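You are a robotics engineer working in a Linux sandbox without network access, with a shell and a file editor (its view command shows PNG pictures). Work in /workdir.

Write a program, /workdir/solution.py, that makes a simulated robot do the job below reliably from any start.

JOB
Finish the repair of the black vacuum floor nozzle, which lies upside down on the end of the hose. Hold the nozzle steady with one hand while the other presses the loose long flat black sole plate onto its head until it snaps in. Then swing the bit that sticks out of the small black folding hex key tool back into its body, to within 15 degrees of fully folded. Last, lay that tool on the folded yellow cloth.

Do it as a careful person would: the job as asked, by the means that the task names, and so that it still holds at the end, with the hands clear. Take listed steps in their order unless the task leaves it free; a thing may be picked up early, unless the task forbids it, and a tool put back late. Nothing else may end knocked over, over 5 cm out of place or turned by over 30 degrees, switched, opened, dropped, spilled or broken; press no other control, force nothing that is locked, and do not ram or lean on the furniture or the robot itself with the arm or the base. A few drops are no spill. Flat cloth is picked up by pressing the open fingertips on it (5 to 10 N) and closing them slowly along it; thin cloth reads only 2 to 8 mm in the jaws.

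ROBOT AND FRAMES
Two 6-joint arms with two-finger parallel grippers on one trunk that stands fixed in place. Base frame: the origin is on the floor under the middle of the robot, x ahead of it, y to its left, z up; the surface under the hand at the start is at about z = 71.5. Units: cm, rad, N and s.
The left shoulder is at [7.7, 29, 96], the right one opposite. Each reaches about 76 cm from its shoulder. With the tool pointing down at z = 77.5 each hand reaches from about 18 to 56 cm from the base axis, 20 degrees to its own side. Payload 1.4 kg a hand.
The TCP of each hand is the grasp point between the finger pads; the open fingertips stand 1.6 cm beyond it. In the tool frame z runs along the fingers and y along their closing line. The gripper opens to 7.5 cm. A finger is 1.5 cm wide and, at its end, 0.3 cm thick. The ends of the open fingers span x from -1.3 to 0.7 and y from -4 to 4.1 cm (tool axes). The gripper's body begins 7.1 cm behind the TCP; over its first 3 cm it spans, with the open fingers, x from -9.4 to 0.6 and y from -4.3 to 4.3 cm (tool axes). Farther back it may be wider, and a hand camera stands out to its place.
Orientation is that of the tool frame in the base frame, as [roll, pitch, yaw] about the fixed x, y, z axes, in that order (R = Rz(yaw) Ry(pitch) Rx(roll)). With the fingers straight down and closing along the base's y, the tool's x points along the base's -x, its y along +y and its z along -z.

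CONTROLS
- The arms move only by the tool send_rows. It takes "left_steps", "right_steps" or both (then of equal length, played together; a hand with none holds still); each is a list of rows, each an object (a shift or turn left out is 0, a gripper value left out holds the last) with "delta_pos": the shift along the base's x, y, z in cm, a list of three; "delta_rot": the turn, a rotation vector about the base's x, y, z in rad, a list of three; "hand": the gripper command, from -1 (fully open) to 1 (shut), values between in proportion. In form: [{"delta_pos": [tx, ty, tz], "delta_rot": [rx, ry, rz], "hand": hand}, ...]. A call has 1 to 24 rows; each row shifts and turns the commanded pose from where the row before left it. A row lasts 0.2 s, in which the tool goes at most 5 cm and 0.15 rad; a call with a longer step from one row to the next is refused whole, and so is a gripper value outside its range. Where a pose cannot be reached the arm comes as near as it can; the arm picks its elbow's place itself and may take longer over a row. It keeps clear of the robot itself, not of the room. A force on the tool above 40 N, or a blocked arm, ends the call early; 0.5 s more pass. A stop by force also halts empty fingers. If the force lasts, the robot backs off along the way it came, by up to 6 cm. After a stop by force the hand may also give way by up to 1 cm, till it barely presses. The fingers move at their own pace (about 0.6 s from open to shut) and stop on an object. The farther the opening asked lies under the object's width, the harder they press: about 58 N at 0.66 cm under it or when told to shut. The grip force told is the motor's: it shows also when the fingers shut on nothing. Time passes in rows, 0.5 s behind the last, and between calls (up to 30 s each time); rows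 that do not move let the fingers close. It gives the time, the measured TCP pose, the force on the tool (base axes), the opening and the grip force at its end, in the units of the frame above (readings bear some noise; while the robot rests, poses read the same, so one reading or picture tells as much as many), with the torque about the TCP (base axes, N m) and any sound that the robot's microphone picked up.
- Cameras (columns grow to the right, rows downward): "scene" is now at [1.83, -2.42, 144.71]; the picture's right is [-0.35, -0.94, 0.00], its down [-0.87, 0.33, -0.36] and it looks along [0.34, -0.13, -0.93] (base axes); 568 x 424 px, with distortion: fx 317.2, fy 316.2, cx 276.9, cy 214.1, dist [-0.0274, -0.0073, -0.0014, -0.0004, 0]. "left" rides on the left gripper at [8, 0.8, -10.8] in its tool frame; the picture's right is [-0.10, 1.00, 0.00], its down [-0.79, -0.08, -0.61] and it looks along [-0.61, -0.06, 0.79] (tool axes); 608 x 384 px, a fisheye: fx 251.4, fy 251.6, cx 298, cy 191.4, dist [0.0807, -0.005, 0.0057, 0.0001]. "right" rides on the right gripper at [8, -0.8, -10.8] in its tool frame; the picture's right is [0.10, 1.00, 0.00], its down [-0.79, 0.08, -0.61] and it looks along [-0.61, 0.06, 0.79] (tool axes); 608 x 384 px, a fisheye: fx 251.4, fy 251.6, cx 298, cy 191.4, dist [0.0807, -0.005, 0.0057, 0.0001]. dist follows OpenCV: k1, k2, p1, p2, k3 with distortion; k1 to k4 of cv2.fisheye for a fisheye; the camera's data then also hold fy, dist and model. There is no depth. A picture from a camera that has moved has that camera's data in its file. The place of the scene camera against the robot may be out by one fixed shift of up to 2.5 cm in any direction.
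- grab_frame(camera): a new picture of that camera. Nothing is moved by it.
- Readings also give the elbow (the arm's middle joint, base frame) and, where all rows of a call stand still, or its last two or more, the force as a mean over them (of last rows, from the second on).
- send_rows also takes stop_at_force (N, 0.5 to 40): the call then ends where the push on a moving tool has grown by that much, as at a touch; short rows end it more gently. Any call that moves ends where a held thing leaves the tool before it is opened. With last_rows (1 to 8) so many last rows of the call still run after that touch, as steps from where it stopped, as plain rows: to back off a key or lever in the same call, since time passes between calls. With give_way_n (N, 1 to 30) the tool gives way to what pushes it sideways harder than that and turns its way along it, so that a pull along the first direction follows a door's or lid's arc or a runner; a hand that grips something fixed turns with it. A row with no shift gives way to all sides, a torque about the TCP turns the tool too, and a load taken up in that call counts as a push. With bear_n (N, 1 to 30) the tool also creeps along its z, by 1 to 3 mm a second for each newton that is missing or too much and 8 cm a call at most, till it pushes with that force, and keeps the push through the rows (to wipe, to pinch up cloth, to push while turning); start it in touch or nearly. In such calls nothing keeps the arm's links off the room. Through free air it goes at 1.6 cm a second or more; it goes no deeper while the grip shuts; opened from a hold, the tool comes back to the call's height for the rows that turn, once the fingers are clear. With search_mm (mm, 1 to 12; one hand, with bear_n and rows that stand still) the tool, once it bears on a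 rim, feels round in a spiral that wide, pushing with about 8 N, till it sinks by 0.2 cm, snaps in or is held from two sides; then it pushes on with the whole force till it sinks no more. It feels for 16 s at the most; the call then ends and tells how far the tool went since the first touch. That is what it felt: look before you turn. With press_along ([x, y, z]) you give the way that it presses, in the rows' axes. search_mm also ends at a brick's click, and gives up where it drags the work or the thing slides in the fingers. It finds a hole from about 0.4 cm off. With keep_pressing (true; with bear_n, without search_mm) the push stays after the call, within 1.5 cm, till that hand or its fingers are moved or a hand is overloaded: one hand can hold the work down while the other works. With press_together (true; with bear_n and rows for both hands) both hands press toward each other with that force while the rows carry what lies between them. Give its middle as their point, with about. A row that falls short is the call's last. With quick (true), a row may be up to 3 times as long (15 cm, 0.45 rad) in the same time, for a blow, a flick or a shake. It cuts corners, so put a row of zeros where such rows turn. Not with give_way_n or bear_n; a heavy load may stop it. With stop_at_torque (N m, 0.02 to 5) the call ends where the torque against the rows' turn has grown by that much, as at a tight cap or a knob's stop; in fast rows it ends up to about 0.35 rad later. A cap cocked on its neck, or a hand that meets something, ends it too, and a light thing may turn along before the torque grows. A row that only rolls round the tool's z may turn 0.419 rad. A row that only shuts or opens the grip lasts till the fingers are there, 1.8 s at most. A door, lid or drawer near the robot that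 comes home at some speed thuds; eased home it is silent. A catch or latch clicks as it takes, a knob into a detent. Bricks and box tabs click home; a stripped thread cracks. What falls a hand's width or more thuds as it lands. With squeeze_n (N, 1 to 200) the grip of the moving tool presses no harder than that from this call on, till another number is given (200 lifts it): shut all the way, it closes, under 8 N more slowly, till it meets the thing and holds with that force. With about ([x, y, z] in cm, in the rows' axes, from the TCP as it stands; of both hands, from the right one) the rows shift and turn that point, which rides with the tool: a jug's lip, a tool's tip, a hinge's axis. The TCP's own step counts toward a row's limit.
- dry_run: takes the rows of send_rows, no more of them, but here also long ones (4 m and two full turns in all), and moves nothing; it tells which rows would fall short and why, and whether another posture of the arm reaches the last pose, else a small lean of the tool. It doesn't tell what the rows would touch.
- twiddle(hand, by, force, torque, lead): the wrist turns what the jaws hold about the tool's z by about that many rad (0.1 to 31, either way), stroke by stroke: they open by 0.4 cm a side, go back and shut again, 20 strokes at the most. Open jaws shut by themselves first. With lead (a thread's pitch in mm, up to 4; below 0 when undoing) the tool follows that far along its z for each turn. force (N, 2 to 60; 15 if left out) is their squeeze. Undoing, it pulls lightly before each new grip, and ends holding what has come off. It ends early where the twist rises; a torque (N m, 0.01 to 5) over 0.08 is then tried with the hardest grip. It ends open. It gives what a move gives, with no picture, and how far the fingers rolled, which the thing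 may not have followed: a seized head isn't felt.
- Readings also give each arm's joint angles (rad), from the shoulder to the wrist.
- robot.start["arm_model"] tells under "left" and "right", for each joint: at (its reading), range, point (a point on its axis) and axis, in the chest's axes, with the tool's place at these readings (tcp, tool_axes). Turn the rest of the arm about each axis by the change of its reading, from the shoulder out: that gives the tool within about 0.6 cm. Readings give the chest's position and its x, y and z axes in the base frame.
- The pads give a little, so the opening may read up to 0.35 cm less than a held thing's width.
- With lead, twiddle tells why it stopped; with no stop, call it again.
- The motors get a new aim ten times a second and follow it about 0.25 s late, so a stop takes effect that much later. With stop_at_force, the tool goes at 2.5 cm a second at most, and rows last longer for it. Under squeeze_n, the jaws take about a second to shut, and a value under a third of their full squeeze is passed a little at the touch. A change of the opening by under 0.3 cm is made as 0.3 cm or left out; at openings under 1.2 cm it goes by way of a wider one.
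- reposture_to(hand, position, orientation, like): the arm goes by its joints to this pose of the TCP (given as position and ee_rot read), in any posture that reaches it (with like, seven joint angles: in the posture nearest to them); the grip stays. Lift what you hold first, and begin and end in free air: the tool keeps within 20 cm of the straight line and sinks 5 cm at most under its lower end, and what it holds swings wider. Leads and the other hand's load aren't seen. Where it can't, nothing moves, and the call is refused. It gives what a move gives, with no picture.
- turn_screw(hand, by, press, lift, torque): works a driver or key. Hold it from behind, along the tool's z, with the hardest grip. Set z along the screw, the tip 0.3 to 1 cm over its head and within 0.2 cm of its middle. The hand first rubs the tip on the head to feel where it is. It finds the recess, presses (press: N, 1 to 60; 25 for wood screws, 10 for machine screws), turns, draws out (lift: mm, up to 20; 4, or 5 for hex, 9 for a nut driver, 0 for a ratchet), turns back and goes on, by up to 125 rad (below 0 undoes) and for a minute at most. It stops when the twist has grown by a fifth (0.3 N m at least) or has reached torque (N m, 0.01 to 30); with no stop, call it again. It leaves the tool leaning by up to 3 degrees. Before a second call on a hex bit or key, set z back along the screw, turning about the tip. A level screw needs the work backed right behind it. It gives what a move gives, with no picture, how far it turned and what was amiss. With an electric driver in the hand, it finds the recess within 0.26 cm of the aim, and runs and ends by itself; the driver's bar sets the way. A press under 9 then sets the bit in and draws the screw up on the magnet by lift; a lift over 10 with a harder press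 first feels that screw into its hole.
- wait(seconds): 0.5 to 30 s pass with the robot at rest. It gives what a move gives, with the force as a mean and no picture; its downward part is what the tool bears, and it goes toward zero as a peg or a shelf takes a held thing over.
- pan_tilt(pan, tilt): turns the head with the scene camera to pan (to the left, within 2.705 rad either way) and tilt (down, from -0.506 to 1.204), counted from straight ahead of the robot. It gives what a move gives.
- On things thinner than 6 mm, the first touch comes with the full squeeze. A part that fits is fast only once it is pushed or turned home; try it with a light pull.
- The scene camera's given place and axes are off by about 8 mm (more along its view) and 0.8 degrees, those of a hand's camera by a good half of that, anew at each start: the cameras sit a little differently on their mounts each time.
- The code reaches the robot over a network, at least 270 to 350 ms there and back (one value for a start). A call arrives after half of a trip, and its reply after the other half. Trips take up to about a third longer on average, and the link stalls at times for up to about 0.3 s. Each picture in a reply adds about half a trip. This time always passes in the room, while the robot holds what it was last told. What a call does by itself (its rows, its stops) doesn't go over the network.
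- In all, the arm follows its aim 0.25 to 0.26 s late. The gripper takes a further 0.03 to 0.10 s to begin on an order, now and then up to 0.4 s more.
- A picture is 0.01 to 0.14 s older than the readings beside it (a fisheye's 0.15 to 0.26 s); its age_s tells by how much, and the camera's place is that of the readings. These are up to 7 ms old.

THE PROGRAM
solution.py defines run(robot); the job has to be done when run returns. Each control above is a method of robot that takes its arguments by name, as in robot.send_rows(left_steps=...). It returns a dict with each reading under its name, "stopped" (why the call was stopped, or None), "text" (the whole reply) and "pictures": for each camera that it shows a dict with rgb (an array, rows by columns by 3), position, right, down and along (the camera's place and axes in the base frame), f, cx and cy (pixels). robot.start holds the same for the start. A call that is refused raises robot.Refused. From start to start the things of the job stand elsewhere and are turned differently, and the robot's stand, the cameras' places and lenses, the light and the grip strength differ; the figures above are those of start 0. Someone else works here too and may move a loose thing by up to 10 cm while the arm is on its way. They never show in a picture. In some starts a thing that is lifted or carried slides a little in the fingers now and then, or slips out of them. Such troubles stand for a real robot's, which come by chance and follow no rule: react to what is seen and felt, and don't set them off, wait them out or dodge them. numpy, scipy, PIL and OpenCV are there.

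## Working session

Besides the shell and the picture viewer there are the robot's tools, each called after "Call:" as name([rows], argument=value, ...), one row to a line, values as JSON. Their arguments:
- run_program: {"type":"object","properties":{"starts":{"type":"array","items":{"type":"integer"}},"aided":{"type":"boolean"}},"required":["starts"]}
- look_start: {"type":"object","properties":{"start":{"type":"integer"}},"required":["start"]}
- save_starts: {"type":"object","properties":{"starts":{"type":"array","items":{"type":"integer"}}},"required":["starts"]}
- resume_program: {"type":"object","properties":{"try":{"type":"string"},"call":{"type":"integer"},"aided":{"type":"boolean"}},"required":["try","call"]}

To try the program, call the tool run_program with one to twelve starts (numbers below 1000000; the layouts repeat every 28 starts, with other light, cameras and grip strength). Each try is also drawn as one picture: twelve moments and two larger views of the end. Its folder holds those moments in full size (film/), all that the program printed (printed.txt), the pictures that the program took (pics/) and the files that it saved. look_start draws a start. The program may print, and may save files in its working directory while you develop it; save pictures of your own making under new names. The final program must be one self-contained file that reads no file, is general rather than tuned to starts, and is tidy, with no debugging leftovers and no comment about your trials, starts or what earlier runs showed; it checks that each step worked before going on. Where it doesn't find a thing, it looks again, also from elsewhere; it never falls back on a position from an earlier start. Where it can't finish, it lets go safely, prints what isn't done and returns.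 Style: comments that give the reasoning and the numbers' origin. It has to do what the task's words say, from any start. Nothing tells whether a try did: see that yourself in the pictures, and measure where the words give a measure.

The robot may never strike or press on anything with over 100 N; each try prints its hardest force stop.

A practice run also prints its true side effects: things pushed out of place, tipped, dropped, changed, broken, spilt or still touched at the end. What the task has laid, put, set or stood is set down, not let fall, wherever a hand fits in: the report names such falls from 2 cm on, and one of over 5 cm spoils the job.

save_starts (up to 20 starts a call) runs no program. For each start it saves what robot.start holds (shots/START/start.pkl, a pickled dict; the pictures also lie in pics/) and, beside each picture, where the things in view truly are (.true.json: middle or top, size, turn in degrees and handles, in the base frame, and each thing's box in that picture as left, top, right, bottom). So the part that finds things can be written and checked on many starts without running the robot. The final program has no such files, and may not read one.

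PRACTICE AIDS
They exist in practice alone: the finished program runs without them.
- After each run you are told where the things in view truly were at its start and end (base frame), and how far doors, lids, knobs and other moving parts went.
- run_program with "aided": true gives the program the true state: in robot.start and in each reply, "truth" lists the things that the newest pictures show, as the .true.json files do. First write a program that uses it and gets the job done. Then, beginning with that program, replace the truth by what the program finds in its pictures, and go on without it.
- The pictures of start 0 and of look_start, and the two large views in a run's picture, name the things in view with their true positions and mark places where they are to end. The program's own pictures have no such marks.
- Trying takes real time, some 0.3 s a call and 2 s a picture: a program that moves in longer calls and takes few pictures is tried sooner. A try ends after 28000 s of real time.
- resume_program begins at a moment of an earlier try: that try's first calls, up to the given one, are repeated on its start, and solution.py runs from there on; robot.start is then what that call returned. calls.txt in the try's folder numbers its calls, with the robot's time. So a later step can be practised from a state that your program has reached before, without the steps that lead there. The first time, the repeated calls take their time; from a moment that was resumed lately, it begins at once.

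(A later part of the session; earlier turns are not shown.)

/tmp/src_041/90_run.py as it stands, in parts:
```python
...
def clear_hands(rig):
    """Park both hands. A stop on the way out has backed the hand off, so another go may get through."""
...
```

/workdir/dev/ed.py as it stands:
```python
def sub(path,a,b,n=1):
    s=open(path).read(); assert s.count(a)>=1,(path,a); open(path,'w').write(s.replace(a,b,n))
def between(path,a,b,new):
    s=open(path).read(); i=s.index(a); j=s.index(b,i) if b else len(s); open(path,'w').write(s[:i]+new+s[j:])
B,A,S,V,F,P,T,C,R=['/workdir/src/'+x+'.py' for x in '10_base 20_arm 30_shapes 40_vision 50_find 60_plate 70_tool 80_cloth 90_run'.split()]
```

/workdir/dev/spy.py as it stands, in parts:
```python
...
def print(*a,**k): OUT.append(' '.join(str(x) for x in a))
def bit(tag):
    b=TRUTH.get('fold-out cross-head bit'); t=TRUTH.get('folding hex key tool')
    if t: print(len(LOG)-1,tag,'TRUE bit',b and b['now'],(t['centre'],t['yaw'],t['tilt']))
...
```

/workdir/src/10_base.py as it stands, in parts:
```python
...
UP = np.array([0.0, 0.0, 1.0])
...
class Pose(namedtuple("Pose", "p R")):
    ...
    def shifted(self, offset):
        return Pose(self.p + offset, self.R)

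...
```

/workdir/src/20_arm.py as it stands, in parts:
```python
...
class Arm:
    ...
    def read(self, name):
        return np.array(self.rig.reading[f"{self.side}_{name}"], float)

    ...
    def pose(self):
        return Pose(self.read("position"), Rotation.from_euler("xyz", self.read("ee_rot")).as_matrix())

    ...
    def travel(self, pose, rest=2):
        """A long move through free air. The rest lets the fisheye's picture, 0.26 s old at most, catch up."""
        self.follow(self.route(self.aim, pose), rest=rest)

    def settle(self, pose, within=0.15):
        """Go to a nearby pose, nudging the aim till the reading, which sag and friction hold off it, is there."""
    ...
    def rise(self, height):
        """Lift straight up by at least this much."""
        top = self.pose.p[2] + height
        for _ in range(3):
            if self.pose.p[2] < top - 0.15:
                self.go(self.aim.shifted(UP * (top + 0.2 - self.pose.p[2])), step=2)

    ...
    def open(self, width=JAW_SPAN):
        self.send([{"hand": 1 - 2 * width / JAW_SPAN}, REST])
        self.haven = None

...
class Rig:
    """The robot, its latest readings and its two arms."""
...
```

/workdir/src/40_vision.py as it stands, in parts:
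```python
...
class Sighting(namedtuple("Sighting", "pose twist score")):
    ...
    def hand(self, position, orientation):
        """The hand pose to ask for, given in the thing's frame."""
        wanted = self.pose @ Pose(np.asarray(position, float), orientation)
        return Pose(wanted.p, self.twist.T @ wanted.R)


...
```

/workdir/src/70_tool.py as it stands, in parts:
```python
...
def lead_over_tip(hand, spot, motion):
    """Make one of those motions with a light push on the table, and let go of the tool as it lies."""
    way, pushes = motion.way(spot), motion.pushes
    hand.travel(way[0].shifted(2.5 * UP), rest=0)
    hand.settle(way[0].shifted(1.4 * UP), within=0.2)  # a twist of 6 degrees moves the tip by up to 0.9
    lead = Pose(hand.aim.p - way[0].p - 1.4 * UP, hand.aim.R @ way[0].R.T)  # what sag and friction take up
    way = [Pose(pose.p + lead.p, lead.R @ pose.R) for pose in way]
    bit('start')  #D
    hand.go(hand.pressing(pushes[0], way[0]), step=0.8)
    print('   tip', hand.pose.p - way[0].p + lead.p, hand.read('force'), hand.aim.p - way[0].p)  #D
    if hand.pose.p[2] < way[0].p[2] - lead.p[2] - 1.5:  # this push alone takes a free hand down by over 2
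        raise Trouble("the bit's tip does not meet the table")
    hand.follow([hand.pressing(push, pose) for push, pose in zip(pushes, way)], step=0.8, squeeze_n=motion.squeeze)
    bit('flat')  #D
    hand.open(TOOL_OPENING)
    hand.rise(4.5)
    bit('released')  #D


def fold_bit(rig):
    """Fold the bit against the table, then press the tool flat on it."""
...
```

```bash
cd /workdir && cat src/60_plate.py src/80_cloth.py src/90_run.py; cat dev/r5.py dev/spy.py dev/mk2.sh dev/final.sh
```

```text
# ---------------------------------------------------------------- step 1: the sole plate

NECK = np.array([-0.9, -13.7, 0.0])  # a straight piece of the neck, far enough back to leave the other hand room
TIP = 1.6  # the fingertips end this far below the TCP, at any tilt from 0 to 35 degrees
BRISTLES, PLATE_TOP = 0.35, 0.9  # heights over the face of the head
ROOMY = 9.0  # a plate this far from the head's middle line leaves room for an open finger between them
RELEASE = 6.3  # an opening that frees the plate; over the head, a wider one would brush a wheel


def hold_nozzle(rig, rough, beside):
    """Grip the neck with the right hand; gives the nozzle's pose."""
    hand = rig.right
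    hand.open()
    hand.travel(stance(hand, rough, (0, -10, 13), 90, (15, 25, 35)))
    nozzle = sight(hand, hand.look(), NOZZLE, rough.pose, 12, headings=near(rough.pose.heading, 30),
                   least=0.38, beside=beside)  # the rear wall lies in shadow, which costs some of the fit
    note('neck', nozzle, 'nozzle')  #D
    if np.linalg.norm(nozzle.pose.p - rough.pose.p) < 5:  # no more than the cameras can disagree by
        rig.scene_shift += nozzle.pose.p - rough.pose.p
    grip = pointing(73, 33)  # along that piece, and leaning back from the head
    hand.travel(nozzle.hand(NECK + 5.5 * UP, grip), rest=0)
    hand.settle(nozzle.hand(NECK, grip), within=0.25)
    if abs(hand.shut(30) - 3.8) > 0.5:  # the neck is 3.9 thick, and the pads give up to 0.35
        raise Trouble(f"the jaws read {hand.width:.1f} cm on the nozzle's neck")
    return nozzle.pose


def plate_grip(hand, plate, head):
    """How to take the plate: as central and upright as reach allows, but with its near end in view."""
    for along in (-6, -8, -10, -11.5):
        for tilt in (12, 20, 28, 34, 38):
            grip = Pose(np.array([along, 0, TIP]), pointing(0, tilt))
            if hand.reaches(*(thing.hand(grip.p + offset, grip.R) for thing in (head, plate)
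                              for offset in ((-3, 0, 3), (0, 0, 0), (0, 0, 5)))):
                return grip
    raise Trouble("the sole plate is out of reach")


def make_room(hand, nozzle, across):
    """Slide the held nozzle back from a plate that lies this far from its middle line; gives its new pose."""
    before = hand.pose
    hand.settle(before.shifted(min(across - ROOMY, 0) * nozzle.R[:, 1]), within=0.4)
    hand.haven = hand.aim
    print('   slid', hand.pose.p - before.p, hand.read('force'))  #D
    return nozzle.shifted(hand.pose.p - before.p)


def fetch_plate(hand, view, head, guess):
    """Grip the plate by its long edges; gives the head and the plate as last seen, and the grip."""
    plate = facing(sight(hand, view.without(NOZZLE, head), PLATE, guess, 13), head.pose.heading)
    plate, head = track(hand, view, [(PLATE, plate), (HEAD, head)])
    note('over', plate, 'sole plate'); note('over', head, 'nozzle')  #D
    grip = plate_grip(hand, plate, head)
    print('grip', grip.p, np.degrees(turn_between(pointing(0), grip.R)))  #D
    # The plate will hide the head, so the head is measured now, from the posture that will place it.
    hand.travel(head.hand(grip.p + (-2.5, 0, 3), grip.R))
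    head, plate = track(hand, hand.look(), [(HEAD, head), (PLATE, plate)])
    note('bare', head, 'nozzle'); note('bare', plate, 'sole plate')  #D
    hand.follow([plate.hand(grip.p + (-2.5, 0, height), grip.R) for height in (6, 3)], rest=2)
    plate, = track(hand, hand.look(), [(PLATE, plate)])
    note('pre', plate, 'sole plate')  #D
    grip_plate(hand, plate, grip, 0)  # one edge is only 0.4 high, so the fingertips must be on the table
    return head, plate, grip


def grip_plate(hand, plate, grip, floor):
    """Go down beside the plate's long edges till the fingertips rest at this height in its frame, and shut."""
    touching = hand.poise(plate.hand(grip.p + floor * UP, grip.R), 0.8, within=0.15)
    hand.go(hand.pressing(5, touching), step=1)  # pictures tell the height only to that 0.8 cm
    print('touch', plate.pose.local(hand.pose.p), grip.p, hand.read('force'))  #D
    if abs(hand.shut(50) - 5.4) > 0.2:  # the plate is 5.5 wide, and the pads give a little
        raise Trouble(f"the jaws read {hand.width:.1f} cm on the sole plate")


def hand_in(hand, sighting):
    """The hand's pose in a thing's frame."""
    return sighting.pose.inverse() @ Pose(hand.pose.p, sighting.twist @ hand.pose.R)


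def let_in(hand, head, held, drop):
    """Let the held plate into the channel between the head's bristles, from this far over its seat.

    The aim is a little toward the front row of bristles, off which the plate slides in; on the rear row it would ride.
    """
    print('held', held.p, np.degrees(turn_between(pointing(0), held.R)))  #D
    seat = head.hand(held.p + (0.05, 0.2, drop), held.R)
    over = seat.shifted(1.8 * UP)  # on the way the hand sags by up to 1 cm, and the plate's ribs would catch
    hand.settle(Pose(np.r_[hand.pose.p[:2], over.p[2]], over.R), within=0.5)  # level first, as its far end may droop
    hand.settle(over, within=0.5)
    hand.poise(seat, 0.9)
    hand.settle(seat, within=0.08)
    hand.open(RELEASE)
    hand.rise(3)


def place_plate(hand, head, plate, grip):
    """Carry the plate over to the head."""
    # First out from under whatever overhangs its far end, then up beside the head.
    sideways = -np.clip(head.pose.local(plate.pose.p)[1] - 9.5, 0, 3) * head.pose.R[:, 1]
    hand.settle(plate.hand(grip.p + 0.9 * UP, grip.R), within=0.4)
    hand.go(hand.aim.shifted(sideways), step=1.5, rest=0)
    hand.haven = hand.haven.shifted(sideways)
    hand.rise(3.0)
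    guess = Pose(hand.pose.p, hand.twist @ hand.pose.R) @ grip.inverse()
    plate, = track(hand, hand.look(), [(PLATE, plate._replace(pose=guess))])
    note('held', plate, 'sole plate')  #D
    held = hand_in(hand, plate)
    try:
        let_in(hand, head, held, 0.6)  # the fingertips are then just over the bristles
    except Slip:  # across the head's edge it would spoil any new view of the head, so that is put right at once
        along, across, _ = (hand_in(hand, head) @ held.inverse()).p
        print('   slipped at', along, across)  #D
        hand.rise(3)
        if across > 3.3:  # beyond the front bristles it tips off, and its middle comes to lie at 5.5 or more
            make_room(hand.rig.right, head.pose, max(across, 5.5))
            raise
        push_in(hand, head, along, across)


def push_in(hand, head, along, across):
    """Push a plate that overhangs the head back by its front edge, with the shut fingertips just over the bristles."""
    stroke = -(across + 1) * head.pose.R[:, 1]
    poses = (head.hand((along - 1, across + 4.2, BRISTLES + 0.2 + TIP), pointing(0, tilt)) for tilt in (10, 18, 26, 32, 38))
    pose = first_in_reach(hand, poses, lambda pose: (pose.shifted(2 * UP), pose))
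    hand.shut(60)
    hand.travel(pose.shifted(2 * UP), rest=0)
    hand.settle(pose)
    with suppress(Trouble):  # it ends against the plate in its channel
        hand.settle(pose.shifted(stroke), within=0.3)
    hand.rise(3)
    hand.look(); rel('pushed')  #D


def reseat_plate(hand, head, offset):
    """Take the plate by what stands out over the bristles, and let it in anew. Dragging would not do: its ribs catch."""
    print('   reseat')  #D
    plate = head._replace(pose=head.pose @ offset)
    grip = plate_grip(hand, plate, head)
    hand.open(5.95)  # so the fingertips come down on the bristles' ridges, 2.85 to 3.2 from the middle, not outside
    hand.travel(plate.hand(grip.p + 2.5 * UP, grip.R), rest=0)
    grip_plate(hand, plate, grip, BRISTLES)
    held = hand_in(hand, plate)
    hand.rise(1.5)
    let_in(hand, head, held, 0.5)


def plate_offset(hand, head):
    """Look down on the head; gives it anew, and the plate's pose on it."""
    hand.open(RELEASE)
    hand.travel(stance(hand, head, (-8, 0, 5), 0, (0, 8, 16, 24, 32)))
    view = hand.look()
    head, = track(hand, view, [(COVERED_HEAD, head)])
    note('top', head, 'nozzle'); rel('top')  #D
    offset = view.plate_marks(head)
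    if not offset:
        raise Trouble("the sole plate does not show on the head")
    print('   offset', offset.p[:2], round(offset.heading, 1))  #D
    return head, offset


def press_plate(hand, head):
    """Press on the plate's very middle, as it only tips if pressed beside it; up to the 30 N that such a fit may need.

    Upright fingers spare the soft wrist. The deep aim that gives the force must keep clear of the other arm too.
    """
    poses = (head.hand((-0.5, 0, PLATE_TOP + TIP), pointing(heading, tilt, lean))
             for tilt in (10, 18, 26, 32, 38) for heading, lean in ((0, 0), (15, 0), (20, -10)))
    pose = first_in_reach(hand, poses, lambda pose: (pose.shifted(3 * UP), pose, hand.pressing(30, pose)))
    print('   touch at', np.degrees(turn_between(head.twist.T @ head.pose.R @ pointing(0), pose.R)))  #D
    hand.shut(60)
    hand.travel(pose.shifted(2.5 * UP), rest=0)
    touching = hand.poise(pose, 0.6)
    hand.go(hand.pressing(20, touching), step=1.2, rest=2)  # a deeper aim would count as a blocked arm
    print('   press', head.pose.local(hand.pose.p), hand.read('force'), hand.rig.sounds)  #D
    if "snap" not in hand.rig.sounds:
        way = hand.pressing(30, touching).p - hand.aim.p
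        way /= np.linalg.norm(way)
        with suppress(Trouble):  # at full stretch the arm ends this as blocked, which only lets the force off
            hand.follow([], rest=15, bear_n=min(30, -32 * way[2]), press_along=way.tolist())
        print('   bear', way, head.pose.local(hand.pose.p), hand.read('force'), hand.rig.sounds)  #D
    hand.go(touching, step=2, rest=0)
    hand.rise(3)
    hand.retake_aim()


def fit_plate(rig):
    """Hold the nozzle, put the plate on its head, and line it up and press till it is heard to snap."""
    if "snap" in rig.sounds:
        return
    hand = rig.left
    rough = survey(rig.right, NOZZLE)
    beside = None  # the plate's pose in the nozzle's frame; if it is not to be seen, it may lie on the head already
    with suppress(Trouble):
        beside = rough.pose.inverse() @ survey(hand, PLATE).pose
    nozzle = hold_nozzle(rig, rough, beside)
    spot = Sighting(nozzle @ (beside or lying(0, 10, -NOZZLE.height, 0)), np.eye(3), 0)
    if beside and abs(beside.p[0]) < 15 and 5 < beside.p[1] < ROOMY:
        nozzle = make_room(rig.right, nozzle, beside.p[1])
        beside = nozzle.inverse() @ spot.pose
    hand.open()
    hand.travel(stance(hand, facing(spot, nozzle.heading), (-12, -5, 14), 0, (5, 15, 25, 35, 45)))
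    view = hand.look()
    head = sight(hand, view, HEAD, nozzle, 5, headings=near(nozzle.heading), beside=beside)
    if beside:
        head, plate, grip = fetch_plate(hand, view, head, head.pose @ beside)
        place_plate(hand, head, plate, grip)
    for _ in range(4):
        for _ in range(3):
            head, offset = plate_offset(hand, head)
            # Beyond this it rides on the bristles or misses the catches; pressing drags it back a little.
            if -0.13 < offset.p[0] < 0.27 and abs(offset.p[1]) < 0.3 and abs(offset.heading) < 1.7:
                break
            reseat_plate(hand, head, offset)
        press_plate(hand, head)
        if "snap" in rig.sounds:
            plate_offset(hand, head)  #D
            rig.right.open()
            return
    raise Trouble("the sole plate does not snap in")

# ---------------------------------------------------------------- step 3: onto the cloth

def on_cloth(hand, cloth, tool, grip):
    """The place for the tool in the middle of the cloth, turned so that the hand points away from its shoulder."""
    for swing in (0, 45, -45, 90, -90):
        heading = hand.outward(cloth.pose.p) + swing - heading_of(grip.R[:, 2])
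        place = tool._replace(pose=lying(*cloth.pose.p[:2], TABLE + CLOTH.height + TOOL.height, heading))
        if can_hold(hand, grip, place):
            return place
    raise Trouble("the cloth is out of reach")


def lay_tool(rig):
    """Lay the tool in the middle of the cloth."""
    hand = rig.right
    cloth = survey(hand, CLOTH)
    rough = survey(hand, TOOL, RIGHT_SIDE)
    scene = rig.scan(*AHEAD)
    place = rough.pose.p
    for _ in range(5):
        tool, sticks_out, _ = look_at_tool(hand, place)
        if sticks_out:
            raise Undone("the bit sticks out again")
        if np.abs(cloth.pose.local(tool.pose.p)[:2]).max() < 3:  # all of it is then on the cloth
            return
        grip = next((grip for grip in PLAIN_GRIPS if can_hold(hand, grip, tool)), None)
        if grip is None:
            place = draw_nearer(hand, tool, scene.room(rough.pose, False))
            continue
        tool = grasp_tool(hand, tool, grip)
        for _ in range(3):  # the cloth may have been moved meanwhile
            goal = on_cloth(hand, cloth, tool, grip)
            carry_tool(hand, goal, grip)
            cloth = sight(hand, hand.look(), CLOTH, cloth.pose, 13)
            note('cloth', cloth, 'cloth')  #D
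            if np.linalg.norm((cloth.pose.p - goal.pose.p)[:2]) < 3:
                break
        goal = goal._replace(pose=Pose(np.r_[cloth.pose.p[:2], goal.pose.p[2]], goal.pose.R))
        set_down(hand, goal, grip)
        place = goal.pose.p
    raise Trouble("the hex key tool does not lie on the cloth")

# ---------------------------------------------------------------- the job

def get_ready(rig):
    for arm in (rig.left, rig.right):
        calibrate(arm)


STEPS = [("checking the hands' cameras", get_ready), ("snapping the sole plate in", fit_plate), ("folding the bit", fold_bit),
         ("laying the tool on the cloth", lay_tool)]
MAX_TROUBLES = 10


def clear_hands(rig):
    """Park both hands. A stop on the way out has backed the hand off, so another go may get through."""
    for arm in (rig.left, rig.right):
        for _ in range(3):
            try:
                park(arm)
                break
            except Trouble as trouble:
                print(f"parking the {arm.side} hand: {trouble}")


def run(robot):
    """Each step begins with clear hands and a fresh look, so after any trouble it can simply begin again."""
    rig = Rig(robot)
    clear_hands(rig)
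    done = troubles = 0
    while done < len(STEPS) and troubles < MAX_TROUBLES:
        name, step = STEPS[done]
        try:
            step(rig)
            done += 1
        except Trouble as trouble:
            print(f"{name}: {trouble}")
            troubles += 1
            done -= isinstance(trouble, Undone)
        clear_hands(rig)
    if done < len(STEPS):
        print("Not done: " + ", ".join(name for name, _ in STEPS[done:]) + ".")
    else:
        print("Done: the sole plate is snapped in, and the folded tool lies on the cloth.")

def dev_run(robot):
    rig=Rig(robot)
    rig.right.camera_shift=np.array([-0.87,0.14,-0.03])
    clear_hands(rig)
    try: fold_bit(rig); print('Done')
    except Trouble as t: print('folding',t)
    clear_hands(rig)


# ================= development only
import pickle, time, inspect, traceback, builtins
np.set_printoptions(precision=2, suppress=True, linewidth=200)
LOG=[]; TRUTH={}; NOTES=[]; OUT=[]; SEEN={}
class Spy:
    def __init__(s,r):
        s._r=r; s.Refused=r.Refused; s.start=r.start; LOG.append(('start','start',{},r.start)); s.see(r.start)
    def see(s,o):
        t=o.get('truth')
        if isinstance(t,dict): t=t.get('things')
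        for x in t or []: TRUTH[x['name']]=x; SEEN[x['name']]=len(LOG)
    def __getattr__(s,n):
        f=getattr(s._r,n)
        def g(**k):
            fr=sys._getframe(1); names=[]
            while fr and len(names)<2:
                if fr.f_code.co_name not in('call','look','send','follow','go','g'): names.append(fr.f_code.co_name)
                fr=fr.f_back
            o=f(**k); q=dict(o)
            if n!='grab_frame': q.pop('pictures',None)
            LOG.append(('<'.join(names),n,k,q)); s.see(o)
            if o.get('heard') or o.get('stopped'): print(len(LOG)-1,'!!',names,o.get('heard'),o.get('stopped'))
            return o
        return g
import sys
NAMES={'nozzle':('nozzle head',1.3,79),'sole plate':('nozzle sole plate',-0.5,79),'hex key tool':('folding hex key tool',0,90),'cloth':('folded cleaning cloth',1,0)}
def true_pose(k):
    n,dz,dy=NAMES[k]; x=TRUTH.get(n)
    if not x: return None
    hd=heading_of(x['axis']) if 'axis' in x else x['yaw']+dy
    return lying(*x['centre'][:2],x['centre'][2]+dz,hd)
def note(tag,s,k):
    NOTES.append((len(LOG),tag,k,tuple(s.pose),s.twist,s.score))
    t=true_pose(k); e=''
    if t: e='err %s %.1f'%(t.local(s.pose.p),wrapped(s.pose.heading-t.heading,180))
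    print(len(LOG)-1,tag,k,'%.2f'%s.score,s.pose.p,'%.1f'%s.pose.heading,'tw',np.degrees(Rotation.from_matrix(s.pose.R.T@s.twist@s.pose.R).as_rotvec()).round(1),e)
def rel(tag):
    h,p=true_pose('nozzle'),true_pose('sole plate')
    if h and p: print(len(LOG)-1,tag,'TRUE plate in head',h.local(p.p),'%.1f'%wrapped(p.heading-h.heading,180))
def print(*a,**k): OUT.append(' '.join(str(x) for x in a))
def bit(tag):
    b=TRUTH.get('fold-out cross-head bit'); t=TRUTH.get('folding hex key tool')
    if t: print(len(LOG)-1,tag,'TRUE bit',b and b['now'],(t['centre'],t['yaw'],t['tilt']))
_run=run
def run(robot):
    try: (globals().get('dev_run') or _run)(Spy(robot))
    except Exception: print(traceback.format_exc())
    pickle.dump(LOG,open('log.pkl','wb')); pickle.dump(NOTES,open('notes.pkl','wb')); open('out.txt','w').write('\n'.join(OUT)+'\n')
    builtins.print('\n'.join(x for x in OUT if x.startswith(('Done','Not done','snapping','folding','laying','parking','Trace'))))
#!/bin/bash
cd /workdir; cat src/*.py "$@" > solution.py
#!/bin/bash
cd /workdir; cat src/*.py | grep -v '#D$' > solution.py; python3 -c "import ast;ast.parse(open('solution.py').read())"; wc -l solution.py
```

```bash
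cd /workdir && python3 - <<'E'
exec(open('dev/ed.py').read())
sub(T,'''    hand.travel(way[0].shifted(2.5 * UP), rest=0)
    hand.settle(way[0].shifted(1.4''','''    hand.rise(way[0].p[2] + 2.5 - hand.pose.p[2])  # first, or the bit would brush the table as it swings down
    bit('high')  #D
    hand.travel(way[0].shifted(2.5 * UP), rest=0)
    bit('pitched')  #D
    hand.settle(way[0].shifted(1.4''',1)
E
dev/mk2.sh dev/spy.py dev/r5.py; cat runs/050*/out.txt | head -40
```

```text
6 scene hex key tool 0.83 [ 52.24 -10.53  72.39] 14.1 tw [-0. -0.  0.] err [ 0.82 -0.16 -0.21] -1.9
12 tool hex key tool 0.76 [ 51.62 -10.56  72.25] 13.6 tw [-0.7 -1.6  0.1] err [ 0.22 -0.02 -0.35] -2.4
   bit [0.04 0.38] (np.True_, np.True_) True
   spot [ 47.62 -11.56  72.25] -66 4.915626126527786 15.160989379882812 45.51863315113913 9
19 near hex key tool 0.68 [ 51.32 -10.53  72.59] -166.4 tw [0.8 2.1 0.1] err [-0.05  0.09 -0.01] -2.4
   felt [0.47 0.12 0.07] [-1.6  0.   7.9]
35 setdown TRUE bit 178.0 ([47.2, -10.9, 72.7], 25.0, 175)
42 tool hex key tool 0.77 [ 47.48 -10.88  72.13] 112.9 tw [-2.   1.3 -0.1] err [-0.18 -0.45 -0.47] -2.1
   bit [0.04 0.91] (np.True_, np.False_) True
   spot [46.48 -9.88 72.13] -64 5.199814029783011 15.7327308177948 45.20644315619465 6
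53 near hex key tool 0.71 [ 47.22 -10.82  73.04] -65.8 tw [ 1.4 -1.9 -0.2] err [-0.02 -0.23  0.44] -0.8
   felt [-0.05 -0.33  0.01] [-4.3 -1.9  6. ]
64 start TRUE bit 144.6 ([43.9, -5.2, 81.5], 26.0, 83)
   tip [-0.4  -0.34 -1.51] [-6.1  0.1  1. ] [-0.41 -0.48 -2.01]
folding the bit's tip does not meet the table
```

Call:
resume_program(try="032_start9", call=172, aided=true)

```text
start 9: the program ran to its end; ended at 311 s after 32 calls; force stops 0; side effects: folding hex key tool was let fall 3 cm into its place; picture: runs/051_start9/film.png
truly, at the start (base frame, cm): vacuum floor nozzle middle [45.2, 2.1, 73.5], turned 105.0 degrees; nozzle head middle [53.7, 6.5, 72.8], turned to 0.0 degrees (shut -14.0, open 14.0); folding hex key tool middle [62.5, -10.3, 72.6], turned -11.0 degrees; folded cleaning cloth middle [39.6, -24.0, 72.5], turned -135.0 degrees; vacuum hose handle middle [30.8, -9.4, 73.4], turned 105.0 degrees; near nozzle wheel middle [46.4, 6.9, 74.4], turned to 0.0 degrees (shut 0.0, open 360.0); plastic chip middle [15.2, -22.7, 71.6], turned -165.0 degrees; far nozzle wheel middle [51.4, -0.5, 74.4], turned to 0.0 degrees (shut 0.0, open 360.0); steel parts dish middle [44.2, -40.7, 72.3], turned -131.0 degrees; nozzle sole plate middle [63.0, 14.9, 72.0], turned -135.0 degrees
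truly, at the end (base frame, cm): vacuum floor nozzle middle [45.2, 2.2, 73.5], turned 105.0 degrees; nozzle head middle [53.7, 6.6, 72.8], turned to 0.2 degrees (shut -14.0, open 14.0); fold-out cross-head bit middle [44.3, -12.5, 72.4], turned to 180.0 degrees (shut 0.0, open 180.0); folding hex key tool middle [49.2, -10.7, 72.6], turned -72.0 degrees; folded cleaning cloth middle [39.6, -24.0, 72.5], turned -135.0 degrees; steel parts dish middle [44.2, -40.7, 72.3], turned -131.0 degrees; plastic chip middle [15.2, -22.7, 71.6], turned -165.0 degrees; grit crumb middle [55.8, -28.4, 71.8], turned 16.0 degrees; grit crumb middle [57.5, -30.7, 71.8], turned 5.0 degrees; vacuum hose handle middle [30.8, -9.4, 73.4], turned 105.0 degrees; three millimetre hex key middle [47.5, -12.3, 72.5], turned to -0.0 degrees (shut 0.0, open 180.0); two millimetre hex key middle [47.0, -10.5, 72.5], turned to -0.0 degrees (shut 0.0, open 180.0)
truly, parts that move: nozzle head turns from -14 (shut) to 14 (open) degrees: 0 at the start, 0 to 0.2 on the way, 0.2 at the end; near nozzle wheel turns from 0 (shut) to 360 (open) degrees: 0 at the start, 0 to 0 on the way, -0 at the end; far nozzle wheel turns from 0 (shut) to 360 (open) degrees: 0 at the start, 0 to 0 on the way, -0 at the end; fold-out cross-head bit turns from 0 (shut) to 180 (open) degrees: 178 at the start, 178 to 180 on the way, 180 at the end; five millimetre hex key turns from 0 (shut) to 180 (open) degrees: 2.6 at the start, 1.9 to 2.6 on the way, 1.9 at the end; six millimetre hex key turns from 0 (shut) to 180 (open) degrees: 2.2 at the start, 0.2 to 2.2 on the way, 0.2 at the end; four millimetre hex key turns from 0 (shut) to 180 (open) degrees: 2.7 at the start, 1.2 to 2.7 on the way, 1.2 at the end; two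 millimetre hex key turns from 0 (shut) to 180 (open) degrees: -0 at the start, -0 to -0 on the way, -0 at the end
folding stopped in row 2 (right hand): the held thing left the tool; the commanded pose is now the measured one
```

```bash
cd /workdir && cat runs/051*/out.txt; tail -15 runs/051*/calls.txt; ls runs/051*/ runs/051*/film
```

```text
6 scene hex key tool 0.83 [ 52.24 -10.53  72.39] 14.1 tw [-0. -0.  0.] err [ 0.82 -0.16 -0.21] -1.9
12 tool hex key tool 0.72 [ 51.52 -10.56  72.31] 13.3 tw [-0.5 -1.5 -0.3] err [ 0.12  0.   -0.29] -2.7
   bit [0.01 0.4 ] (np.True_, np.True_) True
   spot [ 47.52 -11.56  72.31] -66 4.828799557685852 15.203218078613281 45.42202079667956 9
19 near hex key tool 0.70 [ 51.52 -10.45  72.56] -166.7 tw [ 0.4  2.7 -0.3] err [ 0.16  0.11 -0.04] -2.7
   felt [0.43 0.02 0.12] [ 0.2 -0.3  5.5]
28 !! ['rise', 'carry_tool'] None stopped in row 2 (right hand): the held thing left the tool; the commanded pose is now the measured one
folding stopped in row 2 (right hand): the held thing left the tool; the commanded pose is now the measured one
190 287.6 s send_rows
191 288.0 s grab_frame
192 289.6 s send_rows
193 290.9 s send_rows
194 292.2 s send_rows
195 293.4 s send_rows
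196 295.1 s send_rows
197 297.4 s send_rows
198 299.6 s send_rows
199 301.0 s send_rows
200 302.4 s send_rows
201 304.0 s send_rows
202 305.3 s send_rows
203 306.3 s reposture_to
204 310.8 s send_rows
runs/051_start9/:
calls.txt
film
film.png
log.pkl
notes.pkl
out.txt
pics
printed.txt
solution.py

runs/051_start9/film:
00_261s.png
01_261s.png
02_274s.png
03_274s.png
04_276s.png
05_276s.png
06_292s.png
07_292s.png
08_311s.png
09_311s.png
10_311s.png
11_311s.png
```

View /workdir/runs/051_start9/film.png

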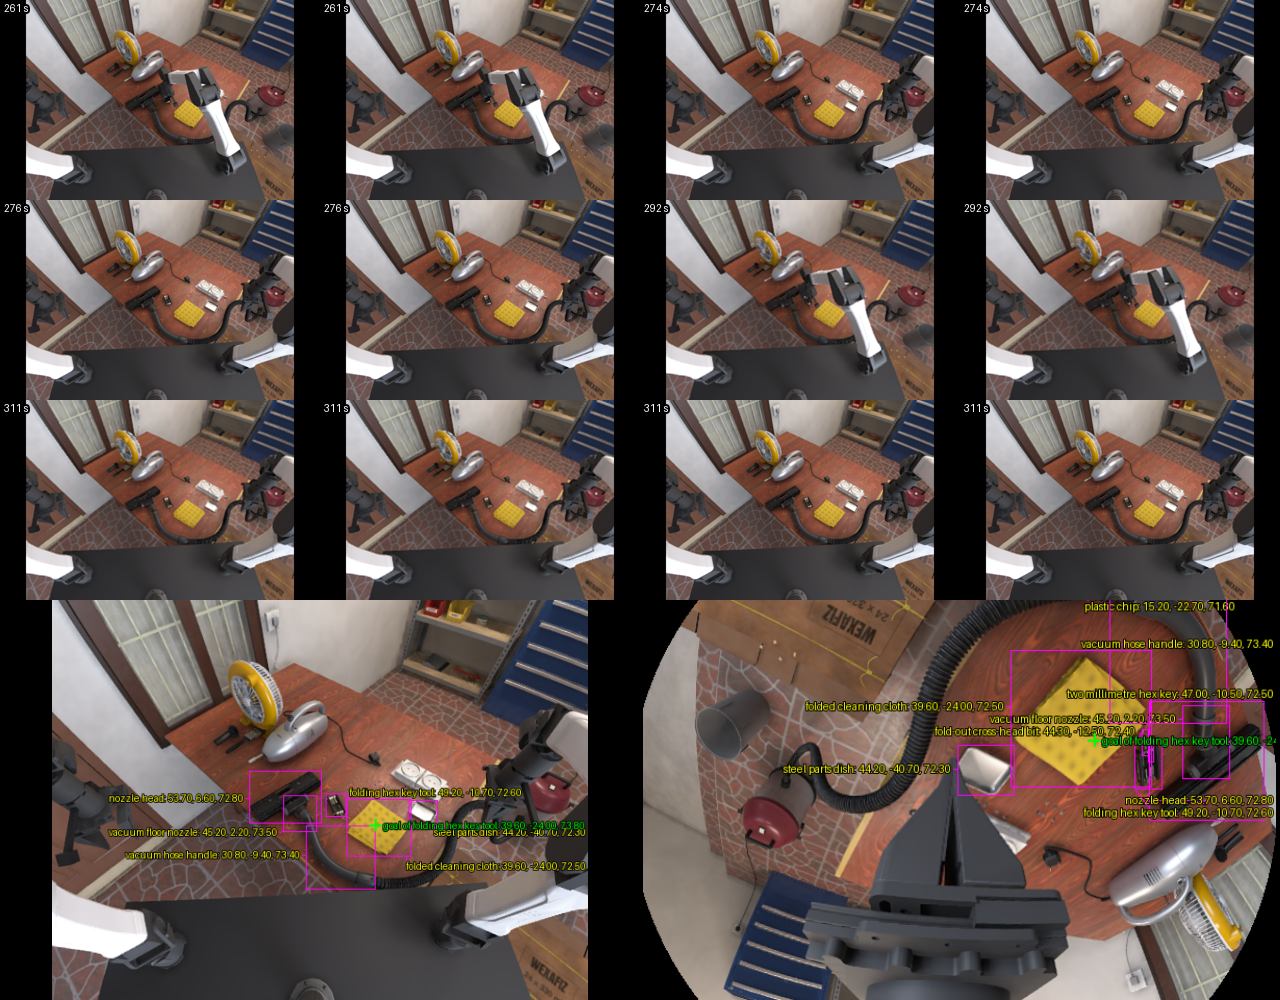

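```bash
cd /workdir && cat > dev/r5.py <<'E'

def dev_run(robot):
    rig=Rig(robot)
    rig.right.camera_shift=np.array([-0.87,0.14,-0.03])
    clear_hands(rig)
    for _ in range(3):
        try: fold_bit(rig); print('Done'); break
        except Slip as t: print('folding',t)
        except Trouble as t: print('folding',t); break
        clear_hands(rig)
    clear_hands(rig)
E
dev/mk2.sh dev/spy.py dev/r5.py
```

```text
(no output)
```

Call:
resume_program(try="032_start9", call=172, aided=true)

```text
start 9: the program ran to its end; ended at 530 s after 184 calls; force stops 0; side effects: none; picture: runs/052_start9/film.png
truly, at the start (base frame, cm): vacuum floor nozzle middle [45.2, 2.1, 73.5], turned 105.0 degrees; nozzle head middle [53.7, 6.5, 72.8], turned to 0.0 degrees (shut -14.0, open 14.0); folding hex key tool middle [62.5, -10.3, 72.6], turned -11.0 degrees; folded cleaning cloth middle [39.6, -24.0, 72.5], turned -135.0 degrees; vacuum hose handle middle [30.8, -9.4, 73.4], turned 105.0 degrees; near nozzle wheel middle [46.4, 6.9, 74.4], turned to 0.0 degrees (shut 0.0, open 360.0); plastic chip middle [15.2, -22.7, 71.6], turned -165.0 degrees; far nozzle wheel middle [51.4, -0.5, 74.4], turned to 0.0 degrees (shut 0.0, open 360.0); steel parts dish middle [44.2, -40.7, 72.3], turned -131.0 degrees; nozzle sole plate middle [63.0, 14.9, 72.0], turned -135.0 degrees
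truly, at the end (base frame, cm): vacuum floor nozzle middle [45.2, 2.3, 73.5], turned 105.0 degrees; nozzle head middle [53.7, 6.7, 72.8], turned to -0.0 degrees (shut -14.0, open 14.0); fold-out cross-head bit middle [46.5, -10.6, 72.3], turned to 12.9 degrees (shut 0.0, open 180.0); folding hex key tool middle [46.1, -9.3, 72.6], turned -155.0 degrees; folded cleaning cloth middle [39.6, -24.1, 72.5], turned -135.0 degrees; steel parts dish middle [44.2, -40.7, 72.3], turned -131.0 degrees; plastic chip middle [15.2, -22.7, 71.6], turned -165.0 degrees; grit crumb middle [55.8, -28.4, 71.8], turned 16.0 degrees; grit crumb middle [57.5, -30.7, 71.8], turned 5.0 degrees; vacuum hose handle middle [30.8, -9.3, 73.4], turned 105.0 degrees; three millimetre hex key middle [46.1, -11.6, 72.6], turned to 4.7 degrees (shut 0.0, open 180.0); two millimetre hex key middle [47.8, -10.8, 72.7], turned to 0.5 degrees (shut 0.0, open 180.0); six millimetre hex key middle [44.6, -7.7, 72.5], turned to 4.5 degrees (shut 0.0, open 180.0)
truly, parts that move: nozzle head turns from -14 (shut) to 14 (open) degrees: 0 at the start, 0 to 0.2 on the way, -0 at the end; near nozzle wheel turns from 0 (shut) to 360 (open) degrees: 0 at the start, 0 to 0.2 on the way, 0.2 at the end; far nozzle wheel turns from 0 (shut) to 360 (open) degrees: 0 at the start, 0 to 0.2 on the way, 0.2 at the end; fold-out cross-head bit turns from 0 (shut) to 180 (open) degrees: 178 at the start, 12.9 to 180 on the way, 12.9 at the end; five millimetre hex key turns from 0 (shut) to 180 (open) degrees: 2.6 at the start, 2.6 to 4.6 on the way, 4.6 at the end; six millimetre hex key turns from 0 (shut) to 180 (open) degrees: 2.2 at the start, 2.1 to 4.5 on the way, 4.5 at the end; four millimetre hex key turns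 from 0 (shut) to 180 (open) degrees: 2.7 at the start, 2.6 to 5.7 on the way, 5.7 at the end; two millimetre hex key turns from 0 (shut) to 180 (open) degrees: -0 at the start, -0 to 0.5 on the way, 0.5 at the end
folding stopped in row 10 (right hand): the held thing left the tool; the commanded pose is now the measured one
folding stopped in row 3 (right hand): the held thing left the tool; the commanded pose is now the measured one
Done
```

```bash
cd /workdir && cat runs/052*/out.txt
```

```text
6 scene hex key tool 0.83 [ 52.24 -10.53  72.39] 14.1 tw [-0. -0.  0.] err [ 0.82 -0.16 -0.21] -1.9
12 tool hex key tool 0.76 [ 51.62 -10.56  72.25] 13.6 tw [-0.7 -1.6  0.1] err [ 0.22 -0.02 -0.35] -2.4
   bit [0.04 0.38] (np.True_, np.True_) True
   spot [ 47.62 -11.56  72.25] -66 4.915626126527786 15.160989379882812 45.51863315113913 9
19 near hex key tool 0.68 [ 51.32 -10.53  72.59] -166.4 tw [0.8 2.1 0.1] err [-0.05  0.09 -0.01] -2.4
   felt [0.47 0.12 0.07] [-1.6  0.   7.9]
35 setdown TRUE bit 178.0 ([47.3, -10.9, 72.7], 25.0, 174)
42 tool hex key tool 0.80 [ 47.7  -10.82  72.07] 114.6 tw [-1.6  1.6  1.1] err [-0.22 -0.44 -0.53] -0.4
   bit [0.02 0.9 ] (np.True_, np.False_) True
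   spot [ 47.7  -10.82  72.07] -65 5.488724221289159 15.812345886230469 45.892044074927455 3
53 near hex key tool 0.74 [ 47.36 -10.62  73.02] -64.3 tw [ 1.1 -1.8  1. ] err [ 0.1  -0.22  0.42] 0.7
   felt [-0.09 -0.34  0.02] [-5.2 -4.2  6.4]
63 high TRUE bit 178.1 ([46.9, -10.7, 83.6], 24.0, 177)
64 !! ['travel', 'lead_over_tip'] None stopped in row 10 (right hand): the held thing left the tool; the commanded pose is now the measured one
folding stopped in row 10 (right hand): the held thing left the tool; the commanded pose is now the measured one
68 scene hex key tool 0.84 [46.39 -8.4  72.36] 31.8 tw [-0. -0.  0.] err [-0.81  0.39 -0.24] -0.2
74 tool hex key tool 0.71 [45.57 -8.56 72.66] 32.5 tw [-1.5 -2.3  2.1] err [-0.03  0.09  0.06] 0.5
   bit [0.   0.81] (np.True_, np.True_) False
   spot [ 47.57 -11.56  72.66] -66 4.997287321090698 15.402751863002777 45.477649153358854 9
81 near hex key tool 0.73 [45.62 -8.25 72.59] -147.4 tw [0.8 3.1 2. ] err [-0.23 -0.14 -0.01] 0.6
   felt [ 0.39 -0.05  0.08] [-3.8 -1.7  7.3]
92 setdown TRUE bit 174.0 ([47.4, -11.3, 72.7], -157.0, 5)
99 tool hex key tool 0.79 [ 48.01 -11.01  72.25] 112.8 tw [-3.7  0.9  1.8] err [ 0.1   0.73 -0.35] -0.2
   bit [0.04 0.88] (np.True_, np.False_) False
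   spot [ 47.01 -12.01  72.25] -66 4.259829706698657 14.855560541152954 44.77594275622952 15
110 near hex key tool 0.71 [ 47.63 -11.3   72.88] -65.9 tw [ 2.8 -2.   1.7] err [0.22 0.27 0.28] 1.1
   felt [-0.08 -0.11  0.13] [1.8 0.8 5.7]
122 !! ['travel', 'carry_tool'] None stopped in row 3 (right hand): the held thing left the tool; the commanded pose is now the measured one
folding stopped in row 3 (right hand): the held thing left the tool; the commanded pose is now the measured one
128 scene hex key tool 0.87 [ 46.94 -10.5   72.27] 115.7 tw [-0.  0.  0.] err [ 0.4   0.85 -0.33] 0.7
134 tool hex key tool 0.76 [ 46.71 -10.5   72.1 ] 115.7 tw [-3.2  1.9  2.1] err [ 0.3   0.64 -0.5 ] 0.7
   bit [0.06 0.95] (np.True_, np.False_) False
   spot [46.71 -9.5  72.1 ] -63 5.875989532470704 15.36379919052124 45.57342797665492 3
145 near hex key tool 0.74 [ 46.28 -10.7   72.88] -63.4 tw [ 2.1 -2.5  2.1] err [0.3  0.17 0.28] 1.6
   felt [-0.04 -0.02  0.12] [2.4 2.3 5.8]
161 high TRUE bit 177.9 ([46.0, -9.6, 82.0], -154.0, 3)
162 pitched TRUE bit 177.9 ([45.8, -8.4, 81.7], -156.0, 83)
163 start TRUE bit 177.9 ([45.9, -8.2, 81.2], -157.0, 85)
   tip [-0.19 -0.09 -0.5 ] [-5.4  0.3  5.6] [-0.65 -0.73 -3.  ]
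165 flat TRUE bit 14.9 ([46.1, -9.4, 72.7], -155.0, 4)
168 released TRUE bit 12.9 ([46.1, -9.3, 72.6], -155.0, 1)
172 tool hex key tool 0.76 [46.68 -9.22 72.14] 116.2 tw [-2.6  0.8  2.4] err [ 0.17  0.56 -0.46] 1.2
   bit [0.02 0.03] (np.True_, np.True_) False
175 near hex key tool 0.64 [46.26 -9.06 72.3 ] -63.4 tw [2.1 0.1 2.3] err [-0.15  0.24 -0.3 ] 1.6
   bridge [-0.09 -0.11  0.26] [ 0.  -1.2 14.4]
180 fingertip TRUE bit 12.9 ([46.1, -9.3, 72.6], -155.0, 1)
Done
```

```bash
cd /workdir && python3 - <<'E'
exec(open('dev/ed.py').read())
sub(T,'''    hand.rise(way[0].p[2] + 2.5 - hand.pose.p[2])  # first, or the bit would brush the table as it swings down
''','''    hand.rise((way[0].p[2] + 2.5 - hand.pose.p[2]) / 2)  # so the bit's tip keeps 2 cm over the table as it swings down
''',1)
E
dev/mk2.sh dev/spy.py dev/r5.py; grep -n "" runs/052*/calls.txt | sed -n '200,240p'
```

```text
200:200 300.1 s send_rows
201:201 302.4 s send_rows
202:202 304.0 s send_rows
203:203 305.5 s send_rows
204:204 310.3 s send_rows
205:205 312.0 s send_rows
206:206 313.2 s send_rows
207:207 314.9 s send_rows
208:208 316.3 s send_rows
209:209 318.0 s send_rows
210:210 319.2 s send_rows
211:211 320.4 s send_rows
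212:212 320.8 s dry_run
213:213 325.5 s send_rows
214:214 325.8 s grab_frame
215:215 326.6 s dry_run
216:216 326.9 s dry_run
217:217 327.3 s dry_run
218:218 327.6 s dry_run
219:219 328.0 s dry_run
220:220 328.3 s dry_run
221:221 328.6 s dry_run
222:222 329.0 s dry_run
223:223 329.3 s dry_run
224:224 334.4 s send_rows
225:225 334.7 s grab_frame
226:226 336.2 s send_rows
227:227 337.4 s send_rows
228:228 338.7 s send_rows
229:229 340.4 s send_rows
230:230 342.6 s send_rows
231:231 344.3 s send_rows
232:232 345.7 s send_rows
233:233 347.1 s send_rows
234:234 349.0 s send_rows
235:235 350.2 s send_rows
236:236 352.9 s send_rows
237:237 354.0 s reposture_to
238:238 358.0 s send_rows
239:239 359.4 s pan_tilt
240:240 359.7 s grab_frame
```

Call:
resume_program(try="032_start9", call=172, aided=true)

```text
start 9: the program ran to its end; ended at 500 s after 157 calls; force stops 0; side effects: multitool was dropped, not set down; folding hex key tool was let fall 5 cm into its place; picture: runs/053_start9/film.png
truly, at the start (base frame, cm): vacuum floor nozzle middle [45.2, 2.1, 73.5], turned 105.0 degrees; nozzle head middle [53.7, 6.5, 72.8], turned to 0.0 degrees (shut -14.0, open 14.0); folding hex key tool middle [62.5, -10.3, 72.6], turned -11.0 degrees; folded cleaning cloth middle [39.6, -24.0, 72.5], turned -135.0 degrees; vacuum hose handle middle [30.8, -9.4, 73.4], turned 105.0 degrees; near nozzle wheel middle [46.4, 6.9, 74.4], turned to 0.0 degrees (shut 0.0, open 360.0); plastic chip middle [15.2, -22.7, 71.6], turned -165.0 degrees; far nozzle wheel middle [51.4, -0.5, 74.4], turned to 0.0 degrees (shut 0.0, open 360.0); steel parts dish middle [44.2, -40.7, 72.3], turned -131.0 degrees; nozzle sole plate middle [63.0, 14.9, 72.0], turned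 -135.0 degrees
truly, at the end (base frame, cm): vacuum floor nozzle middle [45.2, 2.2, 73.5], turned 105.0 degrees; nozzle head middle [53.7, 6.6, 72.8], turned to 0.2 degrees (shut -14.0, open 14.0); fold-out cross-head bit middle [46.5, -12.1, 72.3], turned to 12.8 degrees (shut 0.0, open 180.0); folding hex key tool middle [46.0, -10.7, 72.6], turned -154.0 degrees; folded cleaning cloth middle [39.6, -24.0, 72.5], turned -135.0 degrees; steel parts dish middle [44.2, -40.7, 72.3], turned -131.0 degrees; plastic chip middle [15.2, -22.7, 71.6], turned -165.0 degrees; grit crumb middle [55.8, -28.4, 71.8], turned 16.0 degrees; grit crumb middle [57.5, -30.7, 71.8], turned 5.0 degrees; vacuum hose handle middle [30.8, -9.4, 73.4], turned 105.0 degrees; three millimetre hex key middle [46.1, -13.0, 72.6], turned to 5.9 degrees (shut 0.0, open 180.0); two millimetre hex key middle [47.8, -12.2, 72.7], turned to 2.3 degrees (shut 0.0, open 180.0); six millimetre hex key middle [44.6, -9.1, 72.6], turned to 4.0 degrees (shut 0.0, open 180.0); five millimetre hex key middle [45.4, -8.7, 72.5], turned to 6.6 degrees (shut 0.0, open 180.0); four millimetre hex key middle [46.0, -8.4, 72.5], turned to 8.6 degrees (shut 0.0, open 180.0)
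truly, parts that move: nozzle head turns from -14 (shut) to 14 (open) degrees: 0 at the start, 0 to 0.2 on the way, 0.2 at the end; near nozzle wheel turns from 0 (shut) to 360 (open) degrees: 0 at the start, 0 to 0 on the way, -0 at the end; far nozzle wheel turns from 0 (shut) to 360 (open) degrees: 0 at the start, 0 to 0 on the way, -0 at the end; fold-out cross-head bit turns from 0 (shut) to 180 (open) degrees: 178 at the start, 12.8 to 180 on the way, 12.8 at the end; five millimetre hex key turns from 0 (shut) to 180 (open) degrees: 2.6 at the start, 2.6 to 6.6 on the way, 6.6 at the end; six millimetre hex key turns from 0 (shut) to 180 (open) degrees: 2.2 at the start, 2.1 to 4 on the way, 4 at the end; four millimetre hex key turns from 0 (shut) to 180 (open) degrees: 2.7 at the start, 2.6 to 8.6 on the way, 8.6 at the end; two millimetre hex key turns from 0 (shut) to 180 (open) degrees: -0 at the start, -0 to 2.3 on the way, 2.3 at the end
folding stopped in row 5 (right hand): the held thing left the tool; the commanded pose is now the measured one
Done
```

```bash
cd /workdir && cat runs/053*/out.txt
```

```text
6 scene hex key tool 0.83 [ 52.24 -10.53  72.39] 14.1 tw [-0. -0.  0.] err [ 0.82 -0.16 -0.21] -1.9
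12 tool hex key tool 0.73 [ 51.65 -10.53  72.31] 14.4 tw [-0.6 -1.8  0.8] err [ 0.26  0.   -0.29] -1.6
   bit [0.02 0.38] (np.True_, np.True_) True
   spot [ 47.65 -10.53  72.31] -65 5.64124018996954 15.736770904064178 45.970015189063176 3
19 near hex key tool 0.67 [ 51.51 -10.47  72.57] -165.7 tw [0.4 2.7 0.8] err [ 0.14  0.09 -0.03] -1.7
   felt [0.4  0.05 0.1 ] [-2.8 -1.8  3.8]
33 setdown TRUE bit 178.0 ([47.3, -10.2, 72.7], 25.0, 174)
40 tool hex key tool 0.82 [ 47.65 -10.07  72.18] 113.3 tw [-2.3  1.2  0.5] err [-0.16 -0.42 -0.42] -1.7
   bit [0.06 0.9 ] (np.True_, np.False_) True
   spot [ 46.65 -10.07  72.18] -64 5.236811365187168 15.826160979270936 45.270304640501756 6
51 near hex key tool 0.69 [47.34 -9.95 73.04] -65.1 tw [ 1.6 -1.5  0.3] err [ 0.08 -0.19  0.44] -0.1
   felt [-0.35  0.04  0.04] [-3.6 -4.2  3.8]
66 high TRUE bit 178.1 ([46.2, -10.8, 80.2], 24.0, 177)
67 pitched TRUE bit 178.1 ([44.1, -5.5, 81.6], 26.0, 86)
68 start TRUE bit 178.1 ([44.2, -5.2, 81.1], 26.0, 84)
   tip [-0.13 -0.11 -0.36] [-2.4 -0.4  3.3] [-0.41 -0.48 -2.01]
70 flat TRUE bit 180.0 ([46.9, -11.6, 72.7], 27.0, 4)
73 released TRUE bit 180.0 ([46.9, -11.6, 72.6], 26.0, 1)
77 tool hex key tool 0.76 [ 47.22 -11.37  72.07] 115.9 tw [-1.7 -0.   0.7] err [ 0.07 -0.39 -0.53] -0.1
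   bit [ 0.67 -0.02] (np.True_, np.True_) False
   spot [46.22 -9.37 72.07] -63 5.462384295463562 15.39833221435547 45.19865552765794 6
88 near hex key tool 0.71 [ 46.64 -11.7   72.6 ] 116.0 tw [-2.7 -2.6  0.6] err [0.03 0.28 0.  ] -0.0
   felt [-0.02  0.28  0.01] [-3.3 -2.1  6.8]
100 high TRUE bit 179.9 ([45.5, -9.6, 77.9], -153.0, 5)
101 !! ['travel', 'lead_over_tip'] None stopped in row 5 (right hand): the held thing left the tool; the commanded pose is now the measured one
folding stopped in row 5 (right hand): the held thing left the tool; the commanded pose is now the measured one
105 scene hex key tool 0.70 [42.63 -7.76 72.41] 128.3 tw [-0.  0.  0.] err [ 0.34  0.66 -0.19] 0.3
111 tool hex key tool 0.65 [42.41 -7.48 72.24] 126.3 tw [-3.1  0.2  1.5] err [-0.02  0.66 -0.36] -1.7
   bit [-0.07  0.62] (np.False_, np.True_) False
   spot [ 46.41 -10.48  72.24] -64 5.0428884536027905 16.227500772476198 44.87530752437826 6
122 near hex key tool 0.63 [42.09 -7.72 72.93] -52.1 tw [ 2.3 -1.4  1.4] err [-0.03  0.26  0.33] -0.1
   felt [-0.1  -0.12  0.08] [-0.1  0.   6.3]
134 high TRUE bit 170.2 ([45.7, -10.7, 79.9], -154.0, 3)
135 pitched TRUE bit 170.2 ([45.5, -9.3, 81.2], -155.0, 82)
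136 start TRUE bit 170.2 ([45.4, -9.1, 80.5], -156.0, 84)
   tip [-0.13 -0.18  0.05] [-4.1 -0.4  6.5] [-0.59 -0.75 -2.93]
138 flat TRUE bit 15.2 ([46.2, -10.7, 72.7], -155.0, 3)
141 released TRUE bit 12.8 ([46.0, -10.7, 72.6], -154.0, 1)
145 tool hex key tool 0.79 [ 46.76 -10.54  72.04] 116.5 tw [-2.9  0.2  2.1] err [ 0.19  0.76 -0.56] 0.5
   bit [0.08 0.03] (np.True_, np.True_) False
148 near hex key tool 0.69 [ 46.39 -10.62  72.25] 116.6 tw [-2.7 -0.4  2.1] err [ 0.1   0.39 -0.35] 0.6
   bridge [-0.17 -0.14  0.26] [-3.1 -1.2 14.7]
153 fingertip TRUE bit 12.8 ([46.1, -10.8, 72.6], -154.0, 1)
Done
```

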